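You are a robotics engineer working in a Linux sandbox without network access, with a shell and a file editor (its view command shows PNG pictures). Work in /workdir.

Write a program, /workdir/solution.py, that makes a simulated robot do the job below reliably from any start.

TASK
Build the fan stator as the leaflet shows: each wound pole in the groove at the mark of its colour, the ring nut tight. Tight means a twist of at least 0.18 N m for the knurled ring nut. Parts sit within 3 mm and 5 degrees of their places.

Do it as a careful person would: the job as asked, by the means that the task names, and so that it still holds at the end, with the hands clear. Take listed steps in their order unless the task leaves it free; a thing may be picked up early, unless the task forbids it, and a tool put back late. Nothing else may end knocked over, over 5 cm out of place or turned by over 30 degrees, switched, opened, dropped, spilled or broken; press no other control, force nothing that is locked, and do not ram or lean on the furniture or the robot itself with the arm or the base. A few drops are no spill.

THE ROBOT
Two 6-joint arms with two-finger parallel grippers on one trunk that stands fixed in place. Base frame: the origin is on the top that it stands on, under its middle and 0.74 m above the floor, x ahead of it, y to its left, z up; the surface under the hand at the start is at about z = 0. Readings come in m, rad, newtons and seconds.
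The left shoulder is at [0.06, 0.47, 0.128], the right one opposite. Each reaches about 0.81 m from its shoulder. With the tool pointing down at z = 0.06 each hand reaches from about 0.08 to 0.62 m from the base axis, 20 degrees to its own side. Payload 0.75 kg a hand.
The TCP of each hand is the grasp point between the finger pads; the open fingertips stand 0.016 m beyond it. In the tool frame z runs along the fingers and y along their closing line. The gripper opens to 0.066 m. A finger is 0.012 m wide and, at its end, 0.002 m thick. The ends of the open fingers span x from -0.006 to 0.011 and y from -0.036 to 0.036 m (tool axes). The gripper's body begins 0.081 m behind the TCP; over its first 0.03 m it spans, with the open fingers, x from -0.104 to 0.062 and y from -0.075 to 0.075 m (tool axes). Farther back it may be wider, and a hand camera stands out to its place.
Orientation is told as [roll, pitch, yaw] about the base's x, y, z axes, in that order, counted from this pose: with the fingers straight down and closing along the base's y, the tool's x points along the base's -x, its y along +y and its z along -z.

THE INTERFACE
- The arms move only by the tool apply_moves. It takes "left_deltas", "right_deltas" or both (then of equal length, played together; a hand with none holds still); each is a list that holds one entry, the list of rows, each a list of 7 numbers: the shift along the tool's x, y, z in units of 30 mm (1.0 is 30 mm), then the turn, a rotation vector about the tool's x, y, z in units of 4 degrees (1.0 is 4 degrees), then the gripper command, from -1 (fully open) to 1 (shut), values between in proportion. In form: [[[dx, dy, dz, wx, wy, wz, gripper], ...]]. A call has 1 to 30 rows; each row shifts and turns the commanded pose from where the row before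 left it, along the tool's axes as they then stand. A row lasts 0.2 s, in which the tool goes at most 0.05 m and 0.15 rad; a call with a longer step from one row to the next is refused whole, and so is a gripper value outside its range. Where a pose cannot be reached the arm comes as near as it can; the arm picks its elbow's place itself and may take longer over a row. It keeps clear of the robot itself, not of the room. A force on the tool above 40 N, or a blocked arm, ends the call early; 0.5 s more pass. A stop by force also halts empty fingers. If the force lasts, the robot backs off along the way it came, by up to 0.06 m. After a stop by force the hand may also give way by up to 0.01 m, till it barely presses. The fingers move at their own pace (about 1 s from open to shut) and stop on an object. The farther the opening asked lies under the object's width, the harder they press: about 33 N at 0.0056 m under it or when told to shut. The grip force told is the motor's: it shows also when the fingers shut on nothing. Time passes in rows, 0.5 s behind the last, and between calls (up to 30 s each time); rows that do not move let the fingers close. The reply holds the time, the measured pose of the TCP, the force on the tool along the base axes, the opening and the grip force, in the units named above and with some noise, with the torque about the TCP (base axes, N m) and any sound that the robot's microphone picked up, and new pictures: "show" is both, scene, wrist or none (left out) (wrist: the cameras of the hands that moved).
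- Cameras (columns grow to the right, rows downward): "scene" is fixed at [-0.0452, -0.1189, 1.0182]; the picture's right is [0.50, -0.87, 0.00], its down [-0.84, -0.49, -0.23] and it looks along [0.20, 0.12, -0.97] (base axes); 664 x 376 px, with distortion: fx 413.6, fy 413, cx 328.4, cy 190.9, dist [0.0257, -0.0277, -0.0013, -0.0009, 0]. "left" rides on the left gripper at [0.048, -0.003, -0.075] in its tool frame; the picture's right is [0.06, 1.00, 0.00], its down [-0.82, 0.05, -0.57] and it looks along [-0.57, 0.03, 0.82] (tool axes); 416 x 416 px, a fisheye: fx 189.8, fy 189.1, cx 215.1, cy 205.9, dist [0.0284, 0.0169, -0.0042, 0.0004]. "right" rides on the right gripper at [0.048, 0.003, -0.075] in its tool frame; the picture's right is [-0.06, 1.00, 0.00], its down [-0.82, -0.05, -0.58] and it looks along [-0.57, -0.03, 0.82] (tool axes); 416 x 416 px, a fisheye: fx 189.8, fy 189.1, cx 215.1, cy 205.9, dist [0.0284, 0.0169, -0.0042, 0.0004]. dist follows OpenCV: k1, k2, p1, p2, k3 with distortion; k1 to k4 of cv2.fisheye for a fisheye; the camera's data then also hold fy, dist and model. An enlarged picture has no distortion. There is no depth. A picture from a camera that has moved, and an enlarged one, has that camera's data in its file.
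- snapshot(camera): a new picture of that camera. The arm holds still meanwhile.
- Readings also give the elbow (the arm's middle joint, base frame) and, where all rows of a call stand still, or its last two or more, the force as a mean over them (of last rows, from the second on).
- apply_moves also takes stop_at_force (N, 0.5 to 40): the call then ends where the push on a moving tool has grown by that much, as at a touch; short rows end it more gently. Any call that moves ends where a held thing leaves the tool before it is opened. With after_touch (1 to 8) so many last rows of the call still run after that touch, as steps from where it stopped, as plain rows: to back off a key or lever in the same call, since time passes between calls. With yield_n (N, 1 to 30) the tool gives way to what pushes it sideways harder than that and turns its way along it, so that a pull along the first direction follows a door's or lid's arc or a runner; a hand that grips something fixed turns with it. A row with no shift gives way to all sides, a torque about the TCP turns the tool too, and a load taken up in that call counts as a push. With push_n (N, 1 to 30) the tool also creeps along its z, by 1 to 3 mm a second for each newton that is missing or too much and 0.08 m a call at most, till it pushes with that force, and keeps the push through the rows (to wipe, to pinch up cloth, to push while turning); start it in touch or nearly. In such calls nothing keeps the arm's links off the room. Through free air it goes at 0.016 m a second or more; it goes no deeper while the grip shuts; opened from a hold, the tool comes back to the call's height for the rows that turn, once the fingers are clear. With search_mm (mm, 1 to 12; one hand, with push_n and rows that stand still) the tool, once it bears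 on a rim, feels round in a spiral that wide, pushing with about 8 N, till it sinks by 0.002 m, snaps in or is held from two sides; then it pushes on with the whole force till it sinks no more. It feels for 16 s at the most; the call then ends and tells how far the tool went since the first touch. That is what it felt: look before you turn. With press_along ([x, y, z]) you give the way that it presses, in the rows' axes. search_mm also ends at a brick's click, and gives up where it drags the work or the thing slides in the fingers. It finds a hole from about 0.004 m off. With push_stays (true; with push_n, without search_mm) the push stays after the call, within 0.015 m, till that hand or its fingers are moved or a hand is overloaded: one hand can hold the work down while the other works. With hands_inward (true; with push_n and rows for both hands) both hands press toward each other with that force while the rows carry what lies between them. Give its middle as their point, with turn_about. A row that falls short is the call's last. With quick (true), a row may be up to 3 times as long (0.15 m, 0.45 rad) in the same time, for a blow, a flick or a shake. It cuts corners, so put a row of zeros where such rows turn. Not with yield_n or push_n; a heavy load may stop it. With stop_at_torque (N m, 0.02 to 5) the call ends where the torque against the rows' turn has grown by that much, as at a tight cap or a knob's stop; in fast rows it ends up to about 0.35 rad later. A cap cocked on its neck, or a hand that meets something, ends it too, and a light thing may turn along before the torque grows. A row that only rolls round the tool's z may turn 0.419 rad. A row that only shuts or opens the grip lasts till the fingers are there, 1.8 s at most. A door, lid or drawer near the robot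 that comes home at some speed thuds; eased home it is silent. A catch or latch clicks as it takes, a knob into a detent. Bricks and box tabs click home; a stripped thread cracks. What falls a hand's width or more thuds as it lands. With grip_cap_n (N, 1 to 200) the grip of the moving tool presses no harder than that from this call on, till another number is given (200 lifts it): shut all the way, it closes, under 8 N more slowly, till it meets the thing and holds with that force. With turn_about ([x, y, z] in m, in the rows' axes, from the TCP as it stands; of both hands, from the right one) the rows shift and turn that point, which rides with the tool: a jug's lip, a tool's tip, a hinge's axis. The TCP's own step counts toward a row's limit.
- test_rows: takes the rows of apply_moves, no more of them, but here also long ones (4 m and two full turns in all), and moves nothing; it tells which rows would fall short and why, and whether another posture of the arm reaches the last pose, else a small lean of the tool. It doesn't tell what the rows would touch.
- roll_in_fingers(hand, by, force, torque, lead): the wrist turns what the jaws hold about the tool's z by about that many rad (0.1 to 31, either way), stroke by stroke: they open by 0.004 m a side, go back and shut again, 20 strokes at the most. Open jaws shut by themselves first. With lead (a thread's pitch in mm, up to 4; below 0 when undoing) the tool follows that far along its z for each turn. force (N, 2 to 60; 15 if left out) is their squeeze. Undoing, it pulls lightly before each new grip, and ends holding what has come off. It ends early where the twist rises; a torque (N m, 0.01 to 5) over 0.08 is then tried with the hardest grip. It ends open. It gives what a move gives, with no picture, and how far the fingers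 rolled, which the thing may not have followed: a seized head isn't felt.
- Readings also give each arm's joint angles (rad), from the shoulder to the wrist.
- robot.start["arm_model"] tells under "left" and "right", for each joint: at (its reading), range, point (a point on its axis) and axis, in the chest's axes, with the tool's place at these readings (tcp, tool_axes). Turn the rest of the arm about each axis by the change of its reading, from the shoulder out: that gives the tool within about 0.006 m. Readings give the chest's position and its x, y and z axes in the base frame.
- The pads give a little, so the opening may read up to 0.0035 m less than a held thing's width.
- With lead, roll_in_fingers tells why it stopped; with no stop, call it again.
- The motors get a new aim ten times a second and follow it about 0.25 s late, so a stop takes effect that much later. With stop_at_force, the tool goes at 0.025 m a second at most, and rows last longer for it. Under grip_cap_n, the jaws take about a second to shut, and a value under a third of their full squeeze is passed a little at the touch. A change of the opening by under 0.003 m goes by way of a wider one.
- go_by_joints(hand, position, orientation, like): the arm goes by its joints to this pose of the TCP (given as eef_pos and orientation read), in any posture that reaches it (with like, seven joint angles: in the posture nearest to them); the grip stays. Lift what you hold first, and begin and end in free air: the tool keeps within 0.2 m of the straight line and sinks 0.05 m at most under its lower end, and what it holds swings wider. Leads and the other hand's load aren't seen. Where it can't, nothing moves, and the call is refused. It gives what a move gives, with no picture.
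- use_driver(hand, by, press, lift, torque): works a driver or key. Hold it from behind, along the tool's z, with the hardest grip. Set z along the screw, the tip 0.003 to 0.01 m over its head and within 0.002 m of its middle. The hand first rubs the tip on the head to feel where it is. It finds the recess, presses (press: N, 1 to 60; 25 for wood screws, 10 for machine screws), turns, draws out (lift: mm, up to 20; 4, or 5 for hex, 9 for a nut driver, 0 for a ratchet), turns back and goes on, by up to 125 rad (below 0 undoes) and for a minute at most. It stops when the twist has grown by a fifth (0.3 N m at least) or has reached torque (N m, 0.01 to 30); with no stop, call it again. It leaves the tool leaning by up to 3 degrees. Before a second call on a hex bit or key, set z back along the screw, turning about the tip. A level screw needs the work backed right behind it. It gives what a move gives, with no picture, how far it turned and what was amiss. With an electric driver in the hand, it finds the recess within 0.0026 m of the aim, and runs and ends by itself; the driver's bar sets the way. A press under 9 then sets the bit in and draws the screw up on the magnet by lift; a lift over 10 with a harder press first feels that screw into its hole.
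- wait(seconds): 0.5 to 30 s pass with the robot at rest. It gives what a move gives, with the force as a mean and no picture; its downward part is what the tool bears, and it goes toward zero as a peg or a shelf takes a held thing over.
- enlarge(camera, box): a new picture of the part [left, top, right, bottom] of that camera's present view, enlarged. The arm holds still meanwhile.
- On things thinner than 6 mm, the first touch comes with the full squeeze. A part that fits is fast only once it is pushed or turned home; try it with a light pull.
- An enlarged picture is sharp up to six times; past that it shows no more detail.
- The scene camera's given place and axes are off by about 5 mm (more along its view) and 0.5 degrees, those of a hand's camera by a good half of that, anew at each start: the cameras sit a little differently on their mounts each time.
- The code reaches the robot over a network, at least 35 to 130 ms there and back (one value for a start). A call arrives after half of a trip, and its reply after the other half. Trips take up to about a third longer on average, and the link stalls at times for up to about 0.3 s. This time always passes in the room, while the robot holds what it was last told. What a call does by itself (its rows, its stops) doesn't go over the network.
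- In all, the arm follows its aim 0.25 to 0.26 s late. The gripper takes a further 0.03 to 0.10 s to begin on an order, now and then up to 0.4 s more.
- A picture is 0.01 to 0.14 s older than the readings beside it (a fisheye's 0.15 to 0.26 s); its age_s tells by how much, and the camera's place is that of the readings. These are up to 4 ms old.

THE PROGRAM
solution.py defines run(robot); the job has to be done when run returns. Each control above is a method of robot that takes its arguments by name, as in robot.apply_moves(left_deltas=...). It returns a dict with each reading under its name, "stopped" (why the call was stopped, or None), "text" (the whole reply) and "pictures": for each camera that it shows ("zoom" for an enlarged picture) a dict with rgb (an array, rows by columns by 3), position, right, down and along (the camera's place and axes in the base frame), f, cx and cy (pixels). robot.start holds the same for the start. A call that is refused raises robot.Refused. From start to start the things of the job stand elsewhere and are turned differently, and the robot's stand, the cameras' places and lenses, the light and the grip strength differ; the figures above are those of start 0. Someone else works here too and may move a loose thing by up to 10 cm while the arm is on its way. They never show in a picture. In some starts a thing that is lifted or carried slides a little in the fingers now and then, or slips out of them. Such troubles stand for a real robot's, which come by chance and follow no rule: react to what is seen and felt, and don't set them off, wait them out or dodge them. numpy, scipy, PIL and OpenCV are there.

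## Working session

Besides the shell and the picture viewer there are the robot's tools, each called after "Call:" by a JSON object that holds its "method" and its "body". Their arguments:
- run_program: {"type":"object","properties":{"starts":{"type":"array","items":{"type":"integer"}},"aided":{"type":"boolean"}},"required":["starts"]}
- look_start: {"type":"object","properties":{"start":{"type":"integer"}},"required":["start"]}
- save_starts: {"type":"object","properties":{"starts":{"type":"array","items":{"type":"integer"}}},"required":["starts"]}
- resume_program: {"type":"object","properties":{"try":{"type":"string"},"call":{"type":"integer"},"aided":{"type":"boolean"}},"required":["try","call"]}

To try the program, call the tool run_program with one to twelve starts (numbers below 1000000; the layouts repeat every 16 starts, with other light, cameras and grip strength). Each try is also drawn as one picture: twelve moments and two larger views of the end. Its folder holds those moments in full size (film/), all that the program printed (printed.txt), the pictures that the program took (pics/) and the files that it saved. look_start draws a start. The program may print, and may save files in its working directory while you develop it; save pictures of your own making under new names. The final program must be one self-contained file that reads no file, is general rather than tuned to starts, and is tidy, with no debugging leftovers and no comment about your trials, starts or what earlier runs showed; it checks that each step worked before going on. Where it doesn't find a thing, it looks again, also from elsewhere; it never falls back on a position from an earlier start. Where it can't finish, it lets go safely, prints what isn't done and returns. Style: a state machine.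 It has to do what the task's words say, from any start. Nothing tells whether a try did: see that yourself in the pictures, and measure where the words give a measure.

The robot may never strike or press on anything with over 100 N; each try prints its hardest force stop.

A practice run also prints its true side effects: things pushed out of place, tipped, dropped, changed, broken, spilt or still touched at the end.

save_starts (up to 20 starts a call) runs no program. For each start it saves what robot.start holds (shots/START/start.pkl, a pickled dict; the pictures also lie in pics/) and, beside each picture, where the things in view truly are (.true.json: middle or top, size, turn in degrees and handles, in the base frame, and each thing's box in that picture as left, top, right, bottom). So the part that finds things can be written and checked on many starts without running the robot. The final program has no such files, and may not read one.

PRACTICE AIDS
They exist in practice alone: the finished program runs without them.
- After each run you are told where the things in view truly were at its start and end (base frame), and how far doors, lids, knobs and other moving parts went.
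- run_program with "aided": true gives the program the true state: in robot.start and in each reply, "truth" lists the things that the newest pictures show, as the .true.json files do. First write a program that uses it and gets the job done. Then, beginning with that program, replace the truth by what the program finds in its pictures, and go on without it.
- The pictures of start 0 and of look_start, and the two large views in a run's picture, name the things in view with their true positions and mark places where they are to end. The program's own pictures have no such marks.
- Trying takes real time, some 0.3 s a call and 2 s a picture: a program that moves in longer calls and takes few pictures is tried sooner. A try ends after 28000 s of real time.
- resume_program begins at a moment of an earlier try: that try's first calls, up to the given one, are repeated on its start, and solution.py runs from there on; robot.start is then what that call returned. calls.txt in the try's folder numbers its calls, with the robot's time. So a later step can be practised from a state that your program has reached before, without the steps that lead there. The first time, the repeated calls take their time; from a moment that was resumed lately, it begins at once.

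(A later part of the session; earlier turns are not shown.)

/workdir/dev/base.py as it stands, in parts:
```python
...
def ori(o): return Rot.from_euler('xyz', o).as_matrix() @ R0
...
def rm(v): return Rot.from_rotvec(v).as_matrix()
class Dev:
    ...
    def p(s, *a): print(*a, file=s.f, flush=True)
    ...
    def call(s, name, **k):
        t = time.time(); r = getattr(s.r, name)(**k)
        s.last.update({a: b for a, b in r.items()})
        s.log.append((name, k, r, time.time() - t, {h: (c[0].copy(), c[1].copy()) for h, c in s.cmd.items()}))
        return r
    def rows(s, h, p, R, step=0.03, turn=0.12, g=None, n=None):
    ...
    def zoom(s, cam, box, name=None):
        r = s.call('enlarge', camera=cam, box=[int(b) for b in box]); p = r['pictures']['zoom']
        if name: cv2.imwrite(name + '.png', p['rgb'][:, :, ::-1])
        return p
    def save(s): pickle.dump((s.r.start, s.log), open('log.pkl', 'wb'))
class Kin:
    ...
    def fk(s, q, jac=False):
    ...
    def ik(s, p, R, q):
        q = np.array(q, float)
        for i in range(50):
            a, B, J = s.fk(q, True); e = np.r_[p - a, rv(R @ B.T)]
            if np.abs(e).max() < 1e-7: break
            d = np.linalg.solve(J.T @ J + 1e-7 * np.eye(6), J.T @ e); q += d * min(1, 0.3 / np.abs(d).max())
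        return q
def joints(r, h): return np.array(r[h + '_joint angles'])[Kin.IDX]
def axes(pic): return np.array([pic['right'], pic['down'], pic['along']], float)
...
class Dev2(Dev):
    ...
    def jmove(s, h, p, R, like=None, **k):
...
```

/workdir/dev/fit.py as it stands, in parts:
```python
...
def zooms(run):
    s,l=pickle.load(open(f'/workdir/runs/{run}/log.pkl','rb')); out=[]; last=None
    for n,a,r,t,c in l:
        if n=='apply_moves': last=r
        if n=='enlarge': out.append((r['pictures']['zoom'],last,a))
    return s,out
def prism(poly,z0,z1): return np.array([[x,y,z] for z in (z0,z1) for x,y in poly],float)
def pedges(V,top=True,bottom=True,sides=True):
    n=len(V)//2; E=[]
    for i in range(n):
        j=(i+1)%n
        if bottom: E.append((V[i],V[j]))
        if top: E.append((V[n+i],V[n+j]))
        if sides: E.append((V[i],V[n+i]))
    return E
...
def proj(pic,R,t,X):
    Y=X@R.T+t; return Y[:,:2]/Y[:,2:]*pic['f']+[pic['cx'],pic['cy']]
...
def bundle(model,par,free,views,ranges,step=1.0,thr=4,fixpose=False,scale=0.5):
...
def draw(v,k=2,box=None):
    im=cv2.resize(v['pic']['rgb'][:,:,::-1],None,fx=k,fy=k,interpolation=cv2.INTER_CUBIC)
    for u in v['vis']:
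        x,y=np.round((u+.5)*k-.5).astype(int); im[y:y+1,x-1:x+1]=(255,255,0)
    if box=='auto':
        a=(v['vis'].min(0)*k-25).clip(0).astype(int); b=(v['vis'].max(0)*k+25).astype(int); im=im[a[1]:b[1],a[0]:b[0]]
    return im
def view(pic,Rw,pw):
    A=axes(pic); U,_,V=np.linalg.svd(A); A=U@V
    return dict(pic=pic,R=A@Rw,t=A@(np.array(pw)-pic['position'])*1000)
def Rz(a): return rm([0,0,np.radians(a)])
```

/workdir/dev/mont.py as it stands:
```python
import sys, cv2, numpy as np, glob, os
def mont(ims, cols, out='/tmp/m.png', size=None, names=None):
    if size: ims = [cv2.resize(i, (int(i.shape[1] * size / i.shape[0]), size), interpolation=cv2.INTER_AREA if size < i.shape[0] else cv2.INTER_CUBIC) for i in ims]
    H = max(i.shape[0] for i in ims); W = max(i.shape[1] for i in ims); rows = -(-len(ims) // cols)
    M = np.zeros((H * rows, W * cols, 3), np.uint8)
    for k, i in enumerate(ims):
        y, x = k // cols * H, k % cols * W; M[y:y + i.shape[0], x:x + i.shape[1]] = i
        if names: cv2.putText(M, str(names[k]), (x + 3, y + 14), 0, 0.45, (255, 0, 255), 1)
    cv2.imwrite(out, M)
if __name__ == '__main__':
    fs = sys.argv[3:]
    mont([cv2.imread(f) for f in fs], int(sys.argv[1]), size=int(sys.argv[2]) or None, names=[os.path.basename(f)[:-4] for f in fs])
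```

View /tmp/m.png

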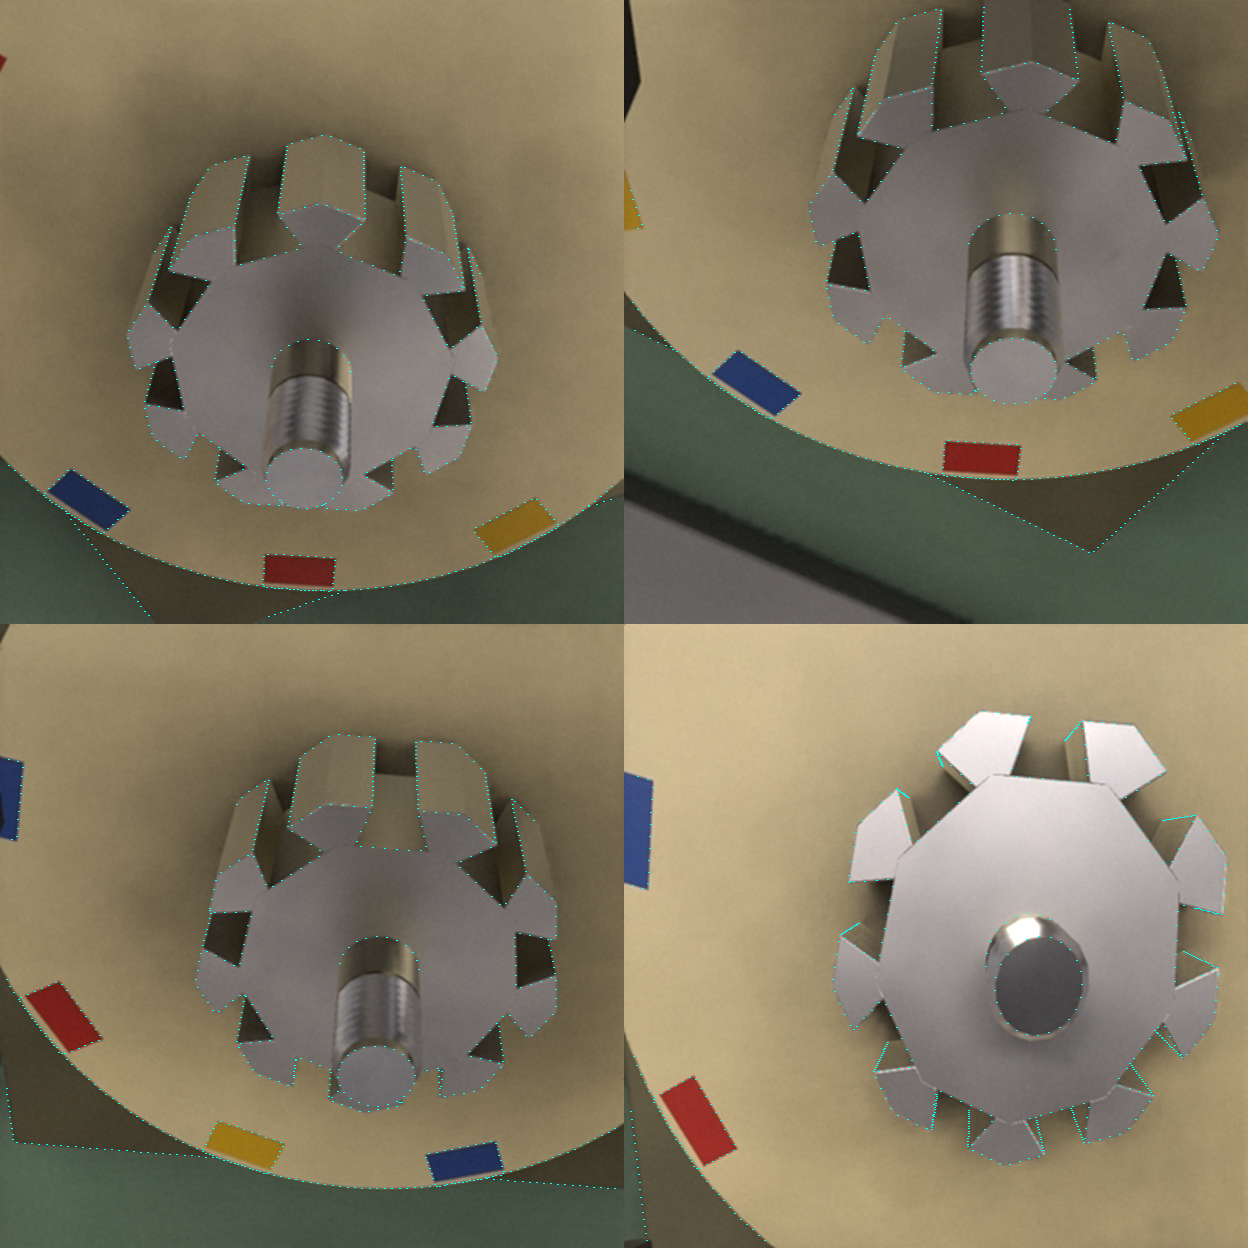

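```bash
cd /workdir/runs/005_start3 && python3 -c "
import cv2, sys; sys.path.insert(0,'/workdir/dev')
from mont import mont
C={'pole_197':(235,235),'pole_152':(225,205),'poletop_62':(220,215),'lie_0':(262,262),'lie_-60':(230,220),'lie_-120':(240,150)}
ims=[]
for n,(x,y) in C.items():
    a=cv2.imread(n+'.png')[y-130:y+130,x-130:x+130]; ims.append((255*(a/255.)**0.75).astype('uint8'))
mont(ims,3,size=520)"
```

```text
(no output)
```

View /tmp/m.png

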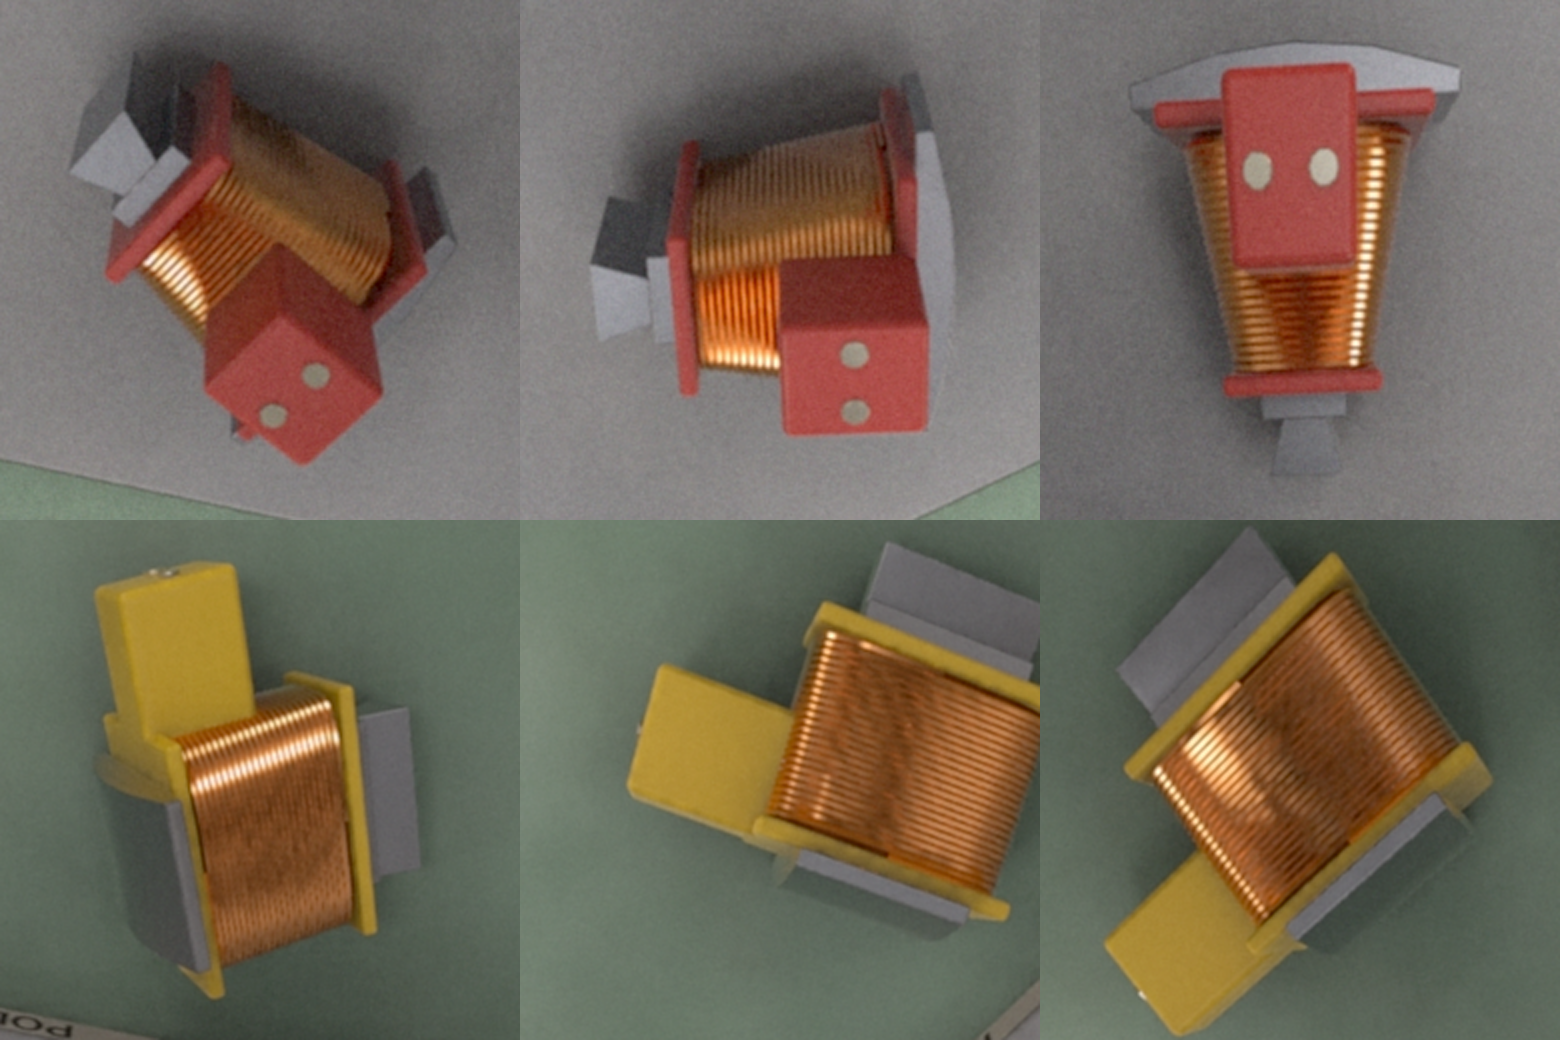

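```bash
cd /workdir/dev && cat > fitpole.py <<'EOF'
from fit import *
def box(x0,x1,w,z0,z1): return prism([(x0,-w),(x1,-w),(x1,w),(x0,w)],z0,z1)
def pole(p):
    dv=prism([(p['d0'],-p['dw0']),(p['d1'],-p['dw1']),(p['d1'],p['dw1']),(p['d0'],p['dw0'])],p['c0'],p['c1'])
    nk=box(p['d1'],p['f0'],p['nw'],p['c0'],p['c1'])
    f1=box(p['f0'],p['f1'],p['fw'],0,p['fh']); f2=box(p['g0'],p['g1'],p['gw'],0,p['fh'])
    bl=box(p['b0'],p['b1'],p['bw'],p['k1'],p['bh'])
    sh=prism([(p['g1'],-p['sw']),(p['s0'],-p['sw']),(p['s1'],-p['sm']),(p['s2'],-p['sn']),(p['s2'],p['sn']),(p['s1'],p['sm']),(p['s0'],p['sw']),(p['g1'],p['sw'])],p['c0'],p['c1'])
    def sec(x,w):
        r=p['kr']; z0,z1=30-p['k1'],p['k1']
        return [(x,-w,z0+r),(x,-w+r,z0),(x,w-r,z0),(x,w,z0+r),(x,w,z1-r),(x,w-r,z1),(x,-w+r,z1),(x,-w,z1-r)]
    co=np.array(sec(p['f1'],p['kw0'])+sec(p['g0'],p['kw1']))
    E=pedges(dv)+pedges(nk)+pedges(f1)+pedges(f2)+pedges(bl)+pedges(sh,sides=False)+[(sh[i],sh[i+8]) for i in (0,1,6,7)]+pedges(co,sides=False)
    for s in (1,-1):
        c=[np.array([p['ux']+p['ur']*np.cos(a),s*p['uy']+p['ur']*np.sin(a),p['bh']+0.5]) for a in np.arange(8)*np.pi/4]; E+=[(c[i],c[i-1]) for i in range(8)]
    return E,[dv,nk,f1,f2,bl,sh,co]
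par=dict(d0=20.5,dw0=4.4,d1=26.3,dw1=2.6,c0=5,c1=25,nw=5,f0=28.5,f1=30.5,fw=9,fh=30,g0=51.5,g1=53.5,gw=14.5,b0=41,b1=53.5,bw=6,bh=45,k1=28,sw=17,s0=55.5,s1=57.3,sm=9,s2=58.3,sn=2,kr=2,kw0=7.5,kw1=12.5,ux=47.2,uy=3,ur=1.2)
def plastic(pic,c):
    hsv=cv2.cvtColor(cv2.GaussianBlur(pic['rgb'],(0,0),1),cv2.COLOR_RGB2HSV); H=hsv[...,0].astype(int); S=hsv[...,1]
    m=((H<35)|(H>170))&(S>90); n,l,st,ce=cv2.connectedComponentsWithStats(m.astype(np.uint8)); k=1+np.argmin(np.linalg.norm(ce[1:]-208,axis=1)+1e3*(st[1:,4]<2000)); return l==k
def sil(v,S):
    m=np.zeros(v['pic']['rgb'].shape[:2],np.uint8)
    for V in S: cv2.fillConvexPoly(m,cv2.convexHull(np.round(proj(v['pic'],v['R'],v['t'],V)*16).astype(np.int32)),1,shift=4)
    return m>0
if __name__=='__main__':
    from scipy.optimize import minimize
    s,Z=zooms('005_start3'); views=[]; S=[pole(par)[1][i] for i in (2,3,4,6)]; C=np.array([39.5,0,22.5])
    for i in range(6,18):
        pic=Z[i][0]
        if i>=9: Rs=[Rz(-118)]; c=[.233,-.216,.0305]
        else: Rs=[Rz(a)@rm([sg*np.pi/2,0,0])@Rz(-sg*18) for sg in (1,-1) for a in range(0,360,15)]; c=[.157,.277,.012]
        m=plastic(pic,0); best=[]
        for R in Rs:
            v=view(pic,R,c-R@C/1000)
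            for _ in range(2):
                k=sil(v,S); d=np.argwhere(m).mean(0)-np.argwhere(k).mean(0); v['t'][:2]+=d[::-1]*(v['R']@C+v['t'])[2]/pic['f']
            best.append(((sil(v,S)^m).sum(),len(best),v))
        v=min(best)[2]
        def mv(d): R=v['R']@rm(d[:3]/20); return dict(pic=pic,R=R,t=v['t']+v['R']@C-R@C+d[3:]+d[5]*np.r_[(v['t']+v['R']@C)[:2]/(v['t']+v['R']@C)[2],0])
        r=minimize(lambda d:(sil(mv(d),S)^m).sum()+20*d[:3]@d[:3],np.zeros(6),method='Nelder-Mead',options=dict(initial_simplex=np.vstack([np.zeros(6),np.diag([1,1,1,1,1,5.])]),maxfev=500))
        views.append(mv(r.x))
    bundle(pole,par,[],views,[6,4],step=.7)
    free=[k for k in par if k not in('bh','kr','sn','sm','d0')]
    par=bundle(pole,par,free,views,[6,5,4,3,3,2,2],step=.7,thr=3)
    print({k:round(float(x),2) for k,x in par.items()})
    pickle.dump((par,views),open('/tmp/pole.pkl','wb'))
    mont([draw(views[i],2,'auto') for i in (0,1,2,3,4,5,8,9,11)],3)
EOF
time python3 fitpole.py
```

```text
med res 0.673 5908
med res 0.256 5053
{'d0': 20.5, 'dw0': 4.52, 'd1': 26.65, 'dw1': 2.42, 'c0': 4.68, 'c1': 24.98, 'nw': 4.98, 'f0': 29.16, 'f1': 31.69, 'fw': 8.48, 'fh': 29.01, 'g0': 52.27, 'g1': 54.42, 'gw': 13.66, 'b0': 40.43, 'b1': 54.24, 'bw': 5.6, 'bh': 45.0, 'k1': 27.75, 'sw': 16.99, 's0': 56.29, 's1': 57.96, 'sm': 9.0, 's2': 58.71, 'sn': 2.0, 'kr': 2.0, 'kw0': 8.5, 'kw1': 11.93, 'ux': 47.4, 'uy': 3.0, 'ur': 1.42}
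real	0m22.693s
user	0m35.338s
sys	0m0.394s
```

View /tmp/m.png

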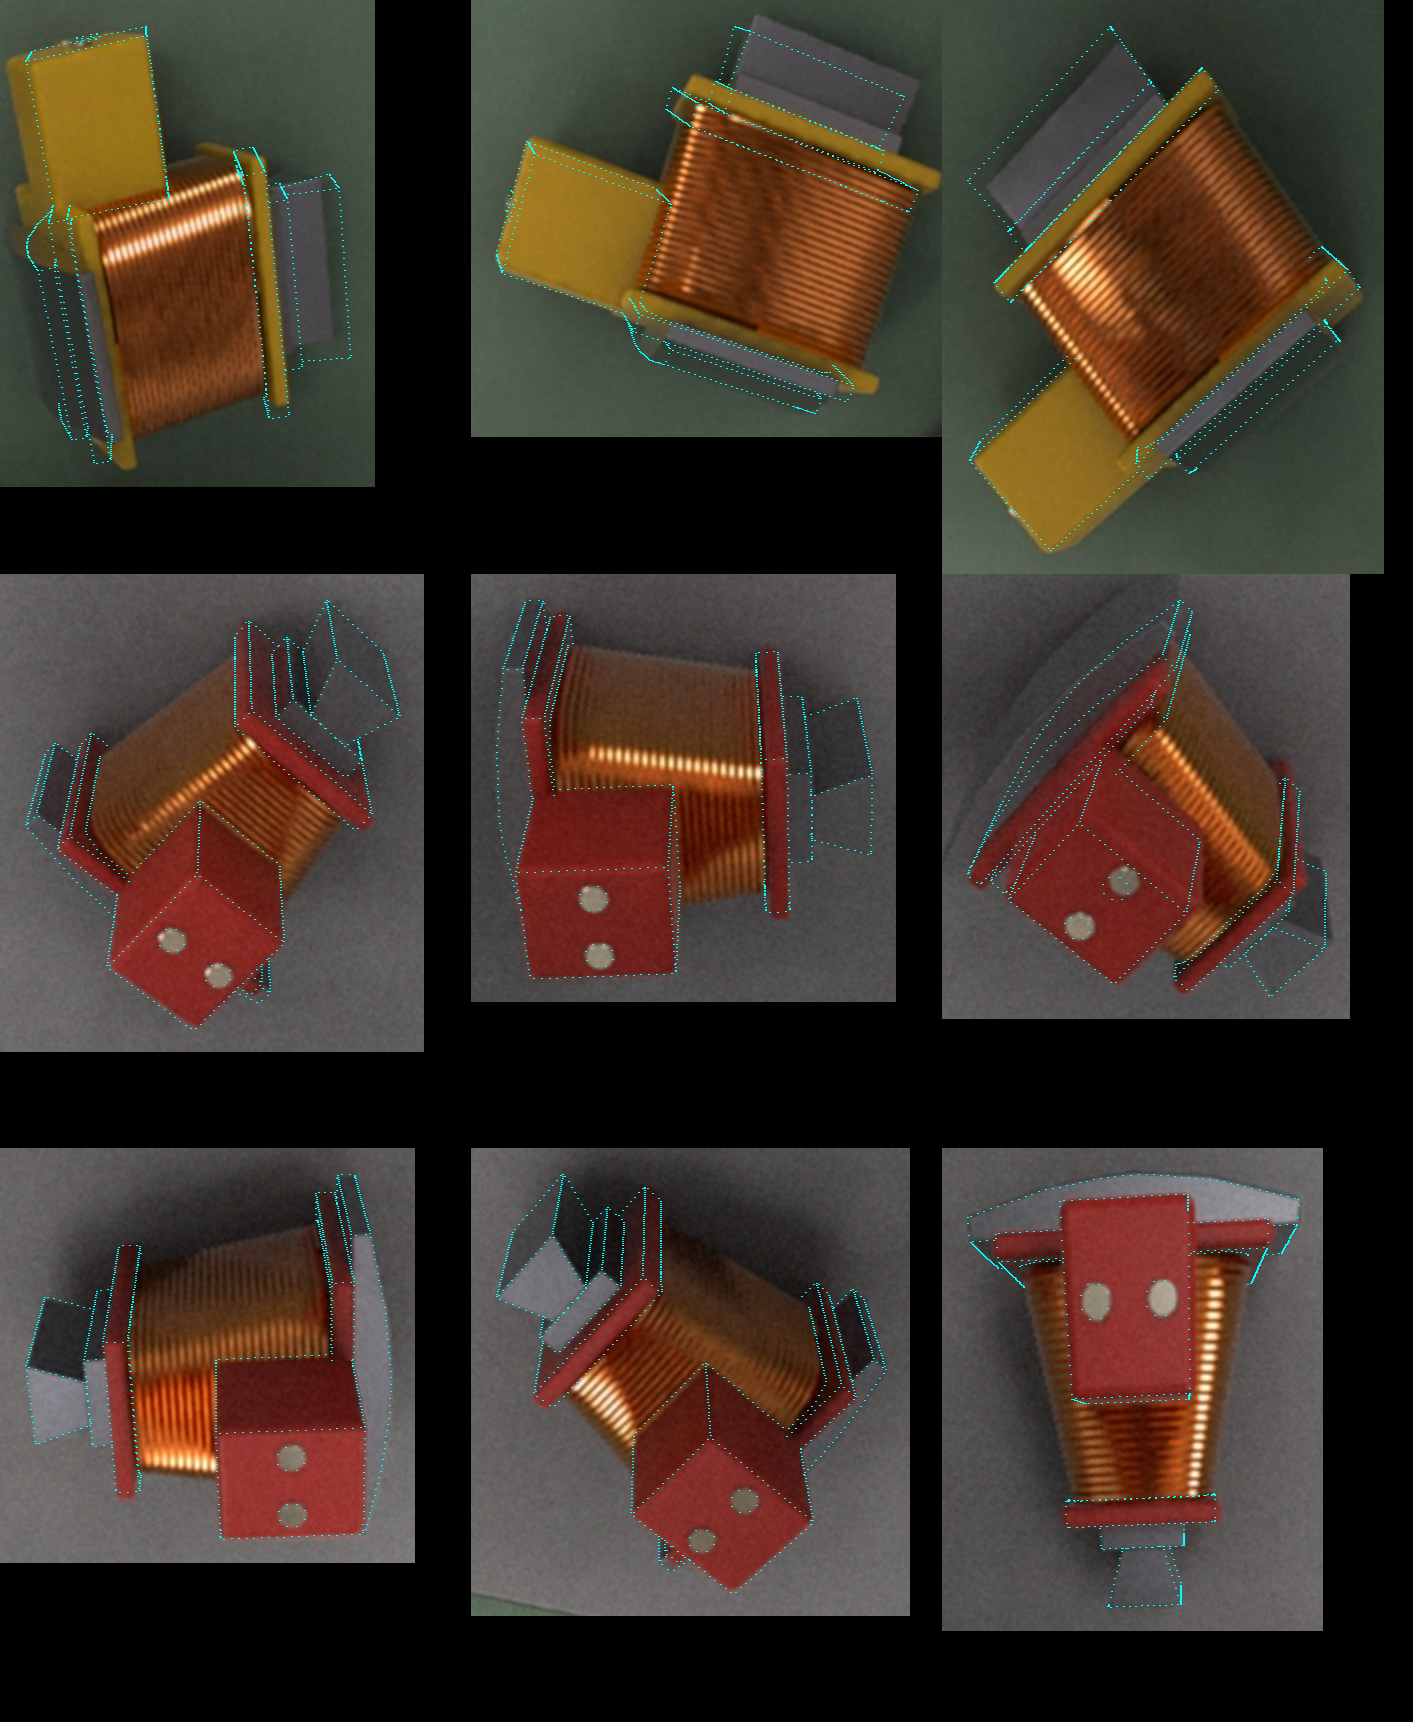

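```bash
cd /workdir && cat >> dev/base.py <<'EOF'
def qrows(d, h, Q, **k):
    K = d.k[h]; rows = []
    for q in Q:
        pi, Ri = K.fk(q); rows += d.rows(h, pi, Ri, n=1); d.cmd[h] = (pi, Ri)
    return d.call('apply_moves', **{h + '_deltas': [[[float(x) for x in q] for q in rows]]}, **k)
EOF
cat > solution.py <<'EOF'
import sys; sys.path.insert(0, '/workdir/dev')
from base import *
def run(robot):
    d = Dev2(robot); h = 'left'; K = d.k[h]
    try:
        d.jmove(h, [0.27, 0.1, 0.16], ori([0, 0, 0]))
        d.jmove(h, [0.315, 0.02, 0.115], ori([0, 0, 0]))
        q = K.ik(*d.cmd[h], joints(d.last, h)); box = [140, 50, 290, 200]
        st = np.array([0.8, 3, 2, 2, 1.3, 1]) / 1000
        for sg in (1, -1, -1, 1):
            for i in range(14):
                q = q + sg * st * [1, -1, 1, 1, 1, 1]; qrows(d, h, [q])
                if i % 2: d.zoom(h, box)
        band = np.array([4, 22, 11, 11, 5.5, 4]) / 1000
        rng = np.random.default_rng(0)
        for i in range(12):
            t = q + rng.normal(size=6) * 0.003
            amp = np.linspace(2.0, 0.3, 10) if i < 6 else np.linspace(1.5, 0.5, 20)
            qrows(d, h, [t + band * a * (-1)**j for j, a in enumerate(amp)] + [t]); d.zoom(h, box)
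    finally:
        d.save()
EOF
```

```text
(no output)
```

Call:
{"method": "run_program", "body": {"starts": [3]}}

```text
start 3: the program crashed; ended at 53 s after 87 calls; force stops 0; side effects: none; picture: runs/006_start3/film.png
truly, at the start (base frame, m): red wound pole middle [0.286, 0.217, 0.031], turned 76.0 degrees; yellow wound pole middle [0.157, 0.277, 0.012], turned -74.0 degrees; blue wound pole middle [0.058, -0.14, 0.023], turned -64.0 degrees; red wound pole middle [0.135, 0.093, 0.023], turned 158.0 degrees; yellow wound pole middle [0.037, -0.315, 0.023], turned 52.0 degrees; blue wound pole middle [0.274, 0.32, 0.031], turned 131.0 degrees; red wound pole middle [0.233, -0.216, 0.031], turned -118.0 degrees; yellow wound pole middle [0.3, 0.124, 0.031], turned 45.0 degrees; blue wound pole middle [0.146, 0.173, 0.023], turned -58.0 degrees; connection ring middle [0.32, -0.223, 0.013], turned 140.0 degrees; knurled ring nut middle [0.208, -0.393, 0.007], turned -149.0 degrees; varnish tin middle [0.64, 0.52, 0.06], turned -78.0 degrees; pole board middle [0.281, 0.224, 0.004], turned -97.0 degrees; ring board middle [0.27, -0.225, 0.004], turned -90.0 degrees
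truly, at the end (base frame, m): red wound pole middle [0.286, 0.217, 0.031], turned 76.0 degrees; yellow wound pole middle [0.157, 0.277, 0.012], turned -74.0 degrees; blue wound pole middle [0.058, -0.14, 0.023], turned -64.0 degrees; red wound pole middle [0.135, 0.093, 0.023], turned 158.0 degrees; yellow wound pole middle [0.037, -0.315, 0.023], turned 52.0 degrees; blue wound pole middle [0.274, 0.32, 0.031], turned 131.0 degrees; red wound pole middle [0.233, -0.216, 0.031], turned -118.0 degrees; yellow wound pole middle [0.3, 0.124, 0.031], turned 45.0 degrees; blue wound pole middle [0.146, 0.173, 0.023], turned -58.0 degrees; connection ring middle [0.32, -0.223, 0.013], turned 140.0 degrees; knurled ring nut middle [0.208, -0.393, 0.007], turned -149.0 degrees; stator hub stand middle [0.27, -0.01, 0.034], turned -90.0 degrees; stator leaflet middle [0.504, -0.038, 0.133], turned -92.0 degrees; pole board middle [0.281, 0.224, 0.004], turned -97.0 degrees; ring board middle [0.27, -0.225, 0.004], turned -90.0 degrees
Traceback (most recent call last):
  File "solution.py", line 19, in run
    qrows(d, h, [t + band * a * (-1)**j for j, a in enumerate(amp)] + [t]); d.zoom(h, box)
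    ~~~~~^^^^^^^^^^^^^^^^^^^^^^^^^^^^^^^^^^^^^^^^^^^^^^^^^^^^^^^^^^^^^^^^^
  File "/workdir/dev/base.py", line 115, in qrows
    return d.call('apply_moves', **{h + '_deltas': [[[float(x) for x in q] for q in rows]]}, **k)
           ~~~~~~^^^^^^^^^^^^^^^^^^^^^^^^^^^^^^^^^^^^^^^^^^^^^^^^^^^^^^^^^^^^^^^^^^^^^^^^^^^^^^^^
  File "/workdir/dev/base.py", line 15, in call
    t = time.time(); r = getattr(s.r, name)(**k)
                         ~~~~~~~~~~~~~~~~~~^^^^^
Refused: row 2 steps farther than a row can; nothing moved
```

```bash
cd /workdir/dev && cat > an1.py <<'EOF'
from fithub import *
import io,contextlib
np.set_printoptions(suppress=True,linewidth=200,precision=1,formatter={'float':lambda x:'%5.1f'%x})
par,views=pickle.load(open('/tmp/hub2.pkl','rb'))
def world(v):
    A=axes(v['pic']); return A.T@v['R'], A.T@v['t']/1000+v['pic']['position']
s,l=pickle.load(open('/workdir/runs/006_start3/log.pkl','rb')); k=Kin(s,'left'); W=world(views[1]); q0=None
for i,(n,a,r,t,c) in enumerate(l):
    if n=='apply_moves':
        q=joints(r,'left'); qc=k.ik(*c['left'],q); qm=k.ik(np.array(r['left_eef_pos']),ori(r['left_orientation']),q); last=r
        if i<=1: q0=qc
        print('\n%5.1f'%r['t'],(q-q0)*1000,(q-qc)*1000,end='')
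    else:
        v=view(r['pictures']['zoom'],*W)
        with contextlib.redirect_stdout(io.StringIO()): bundle(hub,par,[],[v],[8,4,2,2],step=2)
        R,p=world(v); print((p+R@[0,0,.043])*1000-[274,1,36],np.degrees(rv(R@Rz(180)))*10,end='')
EOF
python3 an1.py
```

```text
  3.4 [ -3.5   1.8  11.7 -10.7   5.6  -8.6] [ -3.5   1.8  11.7 -10.7   5.6  -8.6]
  5.0 [  0.8   7.4  -3.4 -10.7   9.1  -3.3] [  0.8   7.4  -3.4 -10.7   9.1  -3.3]
  5.8 [  0.8   9.4  -6.4 -10.7  11.1  -3.3] [  0.0  12.4  -8.4 -12.7   9.8  -4.3]
  6.6 [  0.8   9.4  -4.4 -10.7   5.1   4.7] [ -0.8  15.4  -8.4 -14.7   2.5   2.7][ -1.4  -1.2  -1.9] [ 24.4  -1.6  -6.5]
  7.5 [  0.8   9.4  -3.4 -10.7   5.1   6.7] [ -1.6  18.4  -9.4 -16.7   1.2   3.7]
  8.3 [  0.8   9.4  -3.4  -5.7   9.1   6.7] [ -2.4  21.4 -11.4 -13.7   3.9   2.7][ -2.0  -1.0  -1.5] [ 25.6   0.0  -7.2]
  9.2 [  2.8   9.4  -3.4  -5.7   9.1   8.7] [ -1.2  24.4 -13.4 -15.7   2.6   3.7]
 10.0 [  3.8   9.4   2.6  -5.7   9.1  10.7] [ -1.0  27.4  -9.4 -17.7   1.3   4.7][ -2.3  -0.5  -2.4] [ 25.8  -0.7  -7.5]
 10.9 [  5.8   9.4   7.6  -5.7   9.1  11.7] [  0.2  30.4  -6.4 -19.7  -0.0   4.7]
 11.7 [  5.8   9.4   7.6   1.3  12.1  11.7] [ -0.6  33.4  -8.4 -14.7   1.7   3.7][ -1.7  -1.2  -1.6] [ 24.5  -1.7  -7.8]
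 12.6 [  5.8   7.4  10.6   1.3  12.1  11.7] [ -1.4  34.4  -7.4 -16.7   0.4   2.7]
 13.4 [  7.8   7.4  10.6   1.3  12.1  11.7] [ -0.2  37.4  -9.4 -18.7  -0.9   1.7][ -1.6  -1.4  -1.6] [ 24.4  -1.9  -7.9]
 14.3 [ 10.8   7.4  14.6   1.3  12.1  15.7] [  2.0  40.4  -7.4 -20.7  -2.2   4.7]
 15.1 [ 10.8  -0.6  24.6   8.3  12.1  15.7] [  1.2  35.4   0.6 -15.7  -3.5   3.7][ -1.7  -1.1  -1.2] [ 24.1  -1.6  -8.0]
 15.9 [ 10.8  -0.6  28.6   8.3  12.1  15.7] [  0.4  38.4   2.6 -17.7  -4.8   2.7]
 16.8 [ 10.8  -2.6  28.6  13.3  14.1  15.7] [ -0.4  39.4   0.6 -14.7  -4.1   1.7][ -1.5  -1.3  -1.4] [ 24.4  -1.5  -8.0]
 17.8 [ 10.8  -2.6  28.6  13.3  16.1  15.7] [  0.4  36.4   2.6 -12.7  -0.8   2.7]
 18.6 [ 10.8  -2.6  26.6  11.3  16.1  15.7] [  1.2  33.4   2.6 -12.7   0.5   3.7][ -1.3  -1.5  -1.4] [ 24.2  -1.8  -8.0]
 19.5 [ 10.8  -2.6  26.6  11.3  16.1  15.7] [  2.0  30.4   4.6 -10.7   1.8   4.7]
 20.3 [ 10.8  -2.6  26.6  11.3  16.1  15.7] [  2.8  27.4   6.6  -8.7   3.1   5.7][ -1.5  -1.3  -1.5] [ 24.1  -1.8  -8.0]
 21.1 [ 10.8  -4.6  24.6  11.3  16.1  15.7] [  3.6  22.4   6.6  -6.7   4.4   6.7]
 21.9 [ 10.8  -2.6  16.6   4.3  19.1  13.7] [  4.4  21.4   0.6 -11.7   8.7   5.7][ -0.6  -1.4  -0.5] [ 24.1  -3.7  -8.2]
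 22.8 [  9.8  -2.6  14.6   4.3  19.1  13.7] [  4.2  18.4   0.6  -9.7  10.0   6.7]
 23.6 [  9.8  -2.6  12.6   2.3  19.1  13.7] [  5.0  15.4   0.6  -9.7  11.3   7.7][ -1.2  -1.2  -1.7] [ 24.0  -2.0  -7.8]
 24.5 [  7.8  -2.6  12.6   2.3  19.1  11.7] [  3.8  12.4   2.6  -7.7  12.6   6.7]
 25.4 [  5.8  -2.6   9.6   1.3  16.1  10.7] [  2.6   9.4   1.6  -6.7  10.9   6.7][ -0.5  -2.4  -1.6] [ 21.7  -3.8  -7.8]
 26.3 [  5.8  -2.6   9.6  -5.7   9.1  10.7] [  3.4   6.4   3.6 -11.7   5.2   7.7]
 27.1 [  5.8  -2.6   9.6  -5.7   9.1  10.7] [  4.2   3.4   5.6  -9.7   6.5   8.7][ -1.6  -1.1  -1.5] [ 24.4  -2.0  -7.5]
 27.9 [  5.8  -2.6   9.6  -5.7   9.1  10.7] [  5.0   0.4   7.6  -7.7   7.8   9.7]
 28.8 [  5.8   2.4   7.6  -9.7   7.1   3.7] [  5.8   2.4   7.6  -9.7   7.1   3.7][ -1.1  -0.7  -2.4] [ 25.2  -2.6 -11.7]
 29.6 [  3.8   2.4   7.6  -9.7   5.1   1.7] [  4.6  -0.6   9.6  -7.7   6.4   2.7]
 30.4 [  3.8   7.4   3.6 -16.7   0.1  -0.3] [  5.4   1.4   7.6 -12.7   2.7   1.7][  0.1  -1.3  -1.8] [ 23.9  -4.7  -7.5]
 31.3 [  2.8   7.4   3.6 -17.7  -1.9  -0.3] [  5.2  -1.6   9.6 -11.7   2.0   2.7]
 32.1 [  2.8  13.4   2.6 -17.7  -1.9  -0.3] [  6.0   1.4  10.6  -9.7   3.3   3.7][ -1.2  -1.5  -1.9] [ 25.0  -1.5  -7.1]
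 33.0 [  0.8  16.4   0.6 -17.7  -1.9  -2.3] [  4.8   1.4  10.6  -7.7   4.6   2.7]
 33.9 [ -1.2  16.4   0.6 -24.7  -8.9  -3.3] [  3.6  -1.6  12.6 -12.7  -1.1   2.7][ -1.0  -1.2  -2.1] [ 25.3  -2.3  -7.4]
 34.8 [ -1.2  20.4  -1.4 -24.7  -8.9  -3.3] [  4.4  -0.6  12.6 -10.7   0.2   3.7]
 35.6 [ -1.2  25.4  -6.4 -24.7  -8.9  -3.3] [  5.2   1.4   9.6  -8.7   1.5   4.7][ -1.3  -1.8  -1.3] [ 24.2  -1.9  -7.0]
 36.5 [ -3.2  25.4  -8.4 -26.7  -8.9  -3.3] [  4.0  -1.6   9.6  -8.7   2.8   5.7]
 37.3 [ -3.2  30.4  -8.4 -28.7  -9.9  -3.3] [  4.8   0.4  11.6  -8.7   3.1   6.7][ -1.1  -1.2  -2.2] [ 25.6  -2.2  -7.2]
 38.2 [ -4.2  32.4 -10.4 -28.7  -9.9  -5.3] [  4.6  -0.6  11.6  -6.7   4.4   5.7]
 39.0 [ -4.2  34.4 -10.4 -35.7 -15.9  -5.3] [  5.4  -1.6  13.6 -11.7  -0.3   6.7][ -1.2  -1.7  -1.3] [ 24.5  -2.3  -6.8]
 39.9 [ -4.2  37.4 -11.4 -35.7 -15.9  -5.3] [  6.2  -1.6  14.6  -9.7   1.0   7.7]
 40.7 [ -6.2  42.4 -17.4 -35.7 -15.9  -5.3] [  5.0   0.4  10.6  -7.7   2.3   8.7][ -1.2  -1.6  -1.8] [ 25.2  -1.3  -6.8]
 41.6 [ -6.2  42.4 -17.4 -35.7 -16.9  -7.3] [  4.2   3.4   8.6  -9.7  -0.0   5.7]
 42.3 [ -6.2  42.4 -17.4 -35.7 -16.9  -7.3] [  3.4   6.4   6.6 -11.7  -1.3   4.7][ -1.6  -1.7  -1.1] [ 24.8  -1.6  -6.9]
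 43.2 [ -6.2  42.4 -17.4 -35.7 -16.9  -7.3] [  2.6   9.4   4.6 -13.7  -2.6   3.7]
 44.0 [ -6.2  42.4 -17.4 -35.7 -16.9  -5.3] [  1.8  12.4   2.6 -15.7  -3.9   4.7][ -1.6  -1.6  -1.2] [ 25.0  -1.6  -7.0]
 44.9 [ -6.2  44.4 -17.4 -30.7 -13.9  -5.3] [  1.0  17.4   0.6 -12.7  -2.2   3.7]
 45.7 [ -6.2  42.4 -17.4 -30.7 -13.9  -5.3] [  0.2  18.4  -1.4 -14.7  -3.5   2.7][ -1.7  -1.5  -1.3] [ 24.5  -1.4  -7.0]
 46.6 [ -6.2  42.4 -17.4 -30.7 -13.9  -5.3] [ -0.6  21.4  -3.4 -16.7  -4.8   1.7]
 47.4 [ -4.2  42.4 -15.4 -30.7  -8.9  -5.3] [  0.6  24.4  -3.4 -18.7  -1.1   0.7][ -1.8  -1.2  -1.3] [ 25.8  -0.6  -7.2]
 48.2 [ -3.2  42.4 -13.4 -30.7  -8.9  -3.3] [  0.8  27.4  -3.4 -20.7  -2.4   1.7]
 49.0 [ -3.2  42.4 -11.4 -23.7  -8.9  -3.3] [  0.0  30.4  -3.4 -15.7  -3.7   0.7][ -1.8  -1.4  -1.3] [ 24.6  -1.2  -7.3]
 49.9 [ -3.2  42.4  -8.4 -23.7  -8.9  -3.3] [ -0.8  33.4  -2.4 -17.7  -5.0  -0.3]
 50.7 [ -1.2  41.4  -4.4 -23.7  -8.9  -2.3] [  0.4  35.4  -0.4 -19.7  -6.3  -0.3][ -2.1  -1.4  -1.9] [ 25.7  -1.1  -7.4]
 51.7 [  0.8  41.4  -3.4 -19.7  -2.9  -2.3] [  1.6  38.4  -1.4 -17.7  -1.6  -1.3]
 52.5 [  0.8  41.4  -1.4 -16.7  -4.9  -2.3] [  0.8  41.4  -1.4 -16.7  -4.9  -2.3][ -1.8  -1.7  -1.6] [ 24.6  -1.3  -7.7]
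```

```bash
cd /workdir/dev && cat > col1.py <<'EOF'
from fit import *
import json
tiles=[]
for i in range(16):
    s=pickle.load(open(f'/workdir/shots/{i}/start.pkl','rb')); out=[]
    for c in ('scene','left','right'):
        p=s['pictures'][c]; im=p['rgb'].astype(float); R,G,B=im.transpose(2,0,1)
        m=(G>R*1.12)&(G>B*1.02)&(G>40); g=np.median(im[m],0)
        out.append('%s %3.0f r%.2f b%.2f'%(c[0],g[1],g[0]/g[1],g[2]/g[1]))
    print(i,' | '.join(out), s['pictures']['left']['f'], s['pictures']['left']['rgb'].shape)
    tiles.append(s['pictures']['left' if i%2 else 'right']['rgb'][:208,:,::-1])
mont(tiles[:12],3)
EOF
python3 col1.py
```

```text
0 s 125 r0.81 b0.82 | l 112 r0.81 b0.82 | r 144 r0.76 b0.84 189.8 (416, 416, 3)
1 s 120 r0.81 b0.92 | l 121 r0.74 b0.92 | r 115 r0.72 b0.90 189.8 (416, 416, 3)
2 s 135 r0.76 b0.90 | l 127 r0.76 b0.86 | r 147 r0.78 b0.84 189.8 (416, 416, 3)
3 s 117 r0.81 b0.91 | l 122 r0.84 b0.83 | r 141 r0.82 b0.82 189.8 (416, 416, 3)
4 s 124 r0.76 b0.90 | l 134 r0.79 b0.90 | r 124 r0.77 b0.88 189.8 (416, 416, 3)
5 s 135 r0.78 b0.88 | l 138 r0.81 b0.86 | r 141 r0.79 b0.87 189.8 (416, 416, 3)
6 s 173 r0.80 b0.85 | l 151 r0.82 b0.85 | r 182 r0.80 b0.87 189.8 (416, 416, 3)
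7 s 149 r0.75 b0.93 | l 137 r0.75 b0.95 | r 146 r0.77 b0.92 189.8 (416, 416, 3)
8 s 156 r0.79 b0.91 | l 154 r0.81 b0.91 | r 165 r0.79 b0.90 189.8 (416, 416, 3)
9 s 164 r0.78 b0.87 | l 158 r0.74 b0.89 | r 162 r0.83 b0.88 189.8 (416, 416, 3)
10 s 144 r0.78 b0.88 | l 155 r0.78 b0.88 | r 127 r0.76 b0.88 189.8 (416, 416, 3)
11 s 120 r0.81 b0.81 | l 117 r0.81 b0.81 | r 113 r0.82 b0.81 189.8 (416, 416, 3)
12 s 138 r0.77 b0.88 | l 154 r0.77 b0.88 | r 164 r0.78 b0.87 189.8 (416, 416, 3)
13 s 154 r0.82 b0.84 | l 168 r0.80 b0.86 | r 145 r0.78 b0.88 189.8 (416, 416, 3)
14 s 132 r0.78 b0.84 | l 132 r0.83 b0.86 | r 132 r0.78 b0.86 189.8 (416, 416, 3)
15 s 113 r0.81 b0.85 | l 113 r0.85 b0.82 | r 127 r0.78 b0.87 189.8 (416, 416, 3)
```

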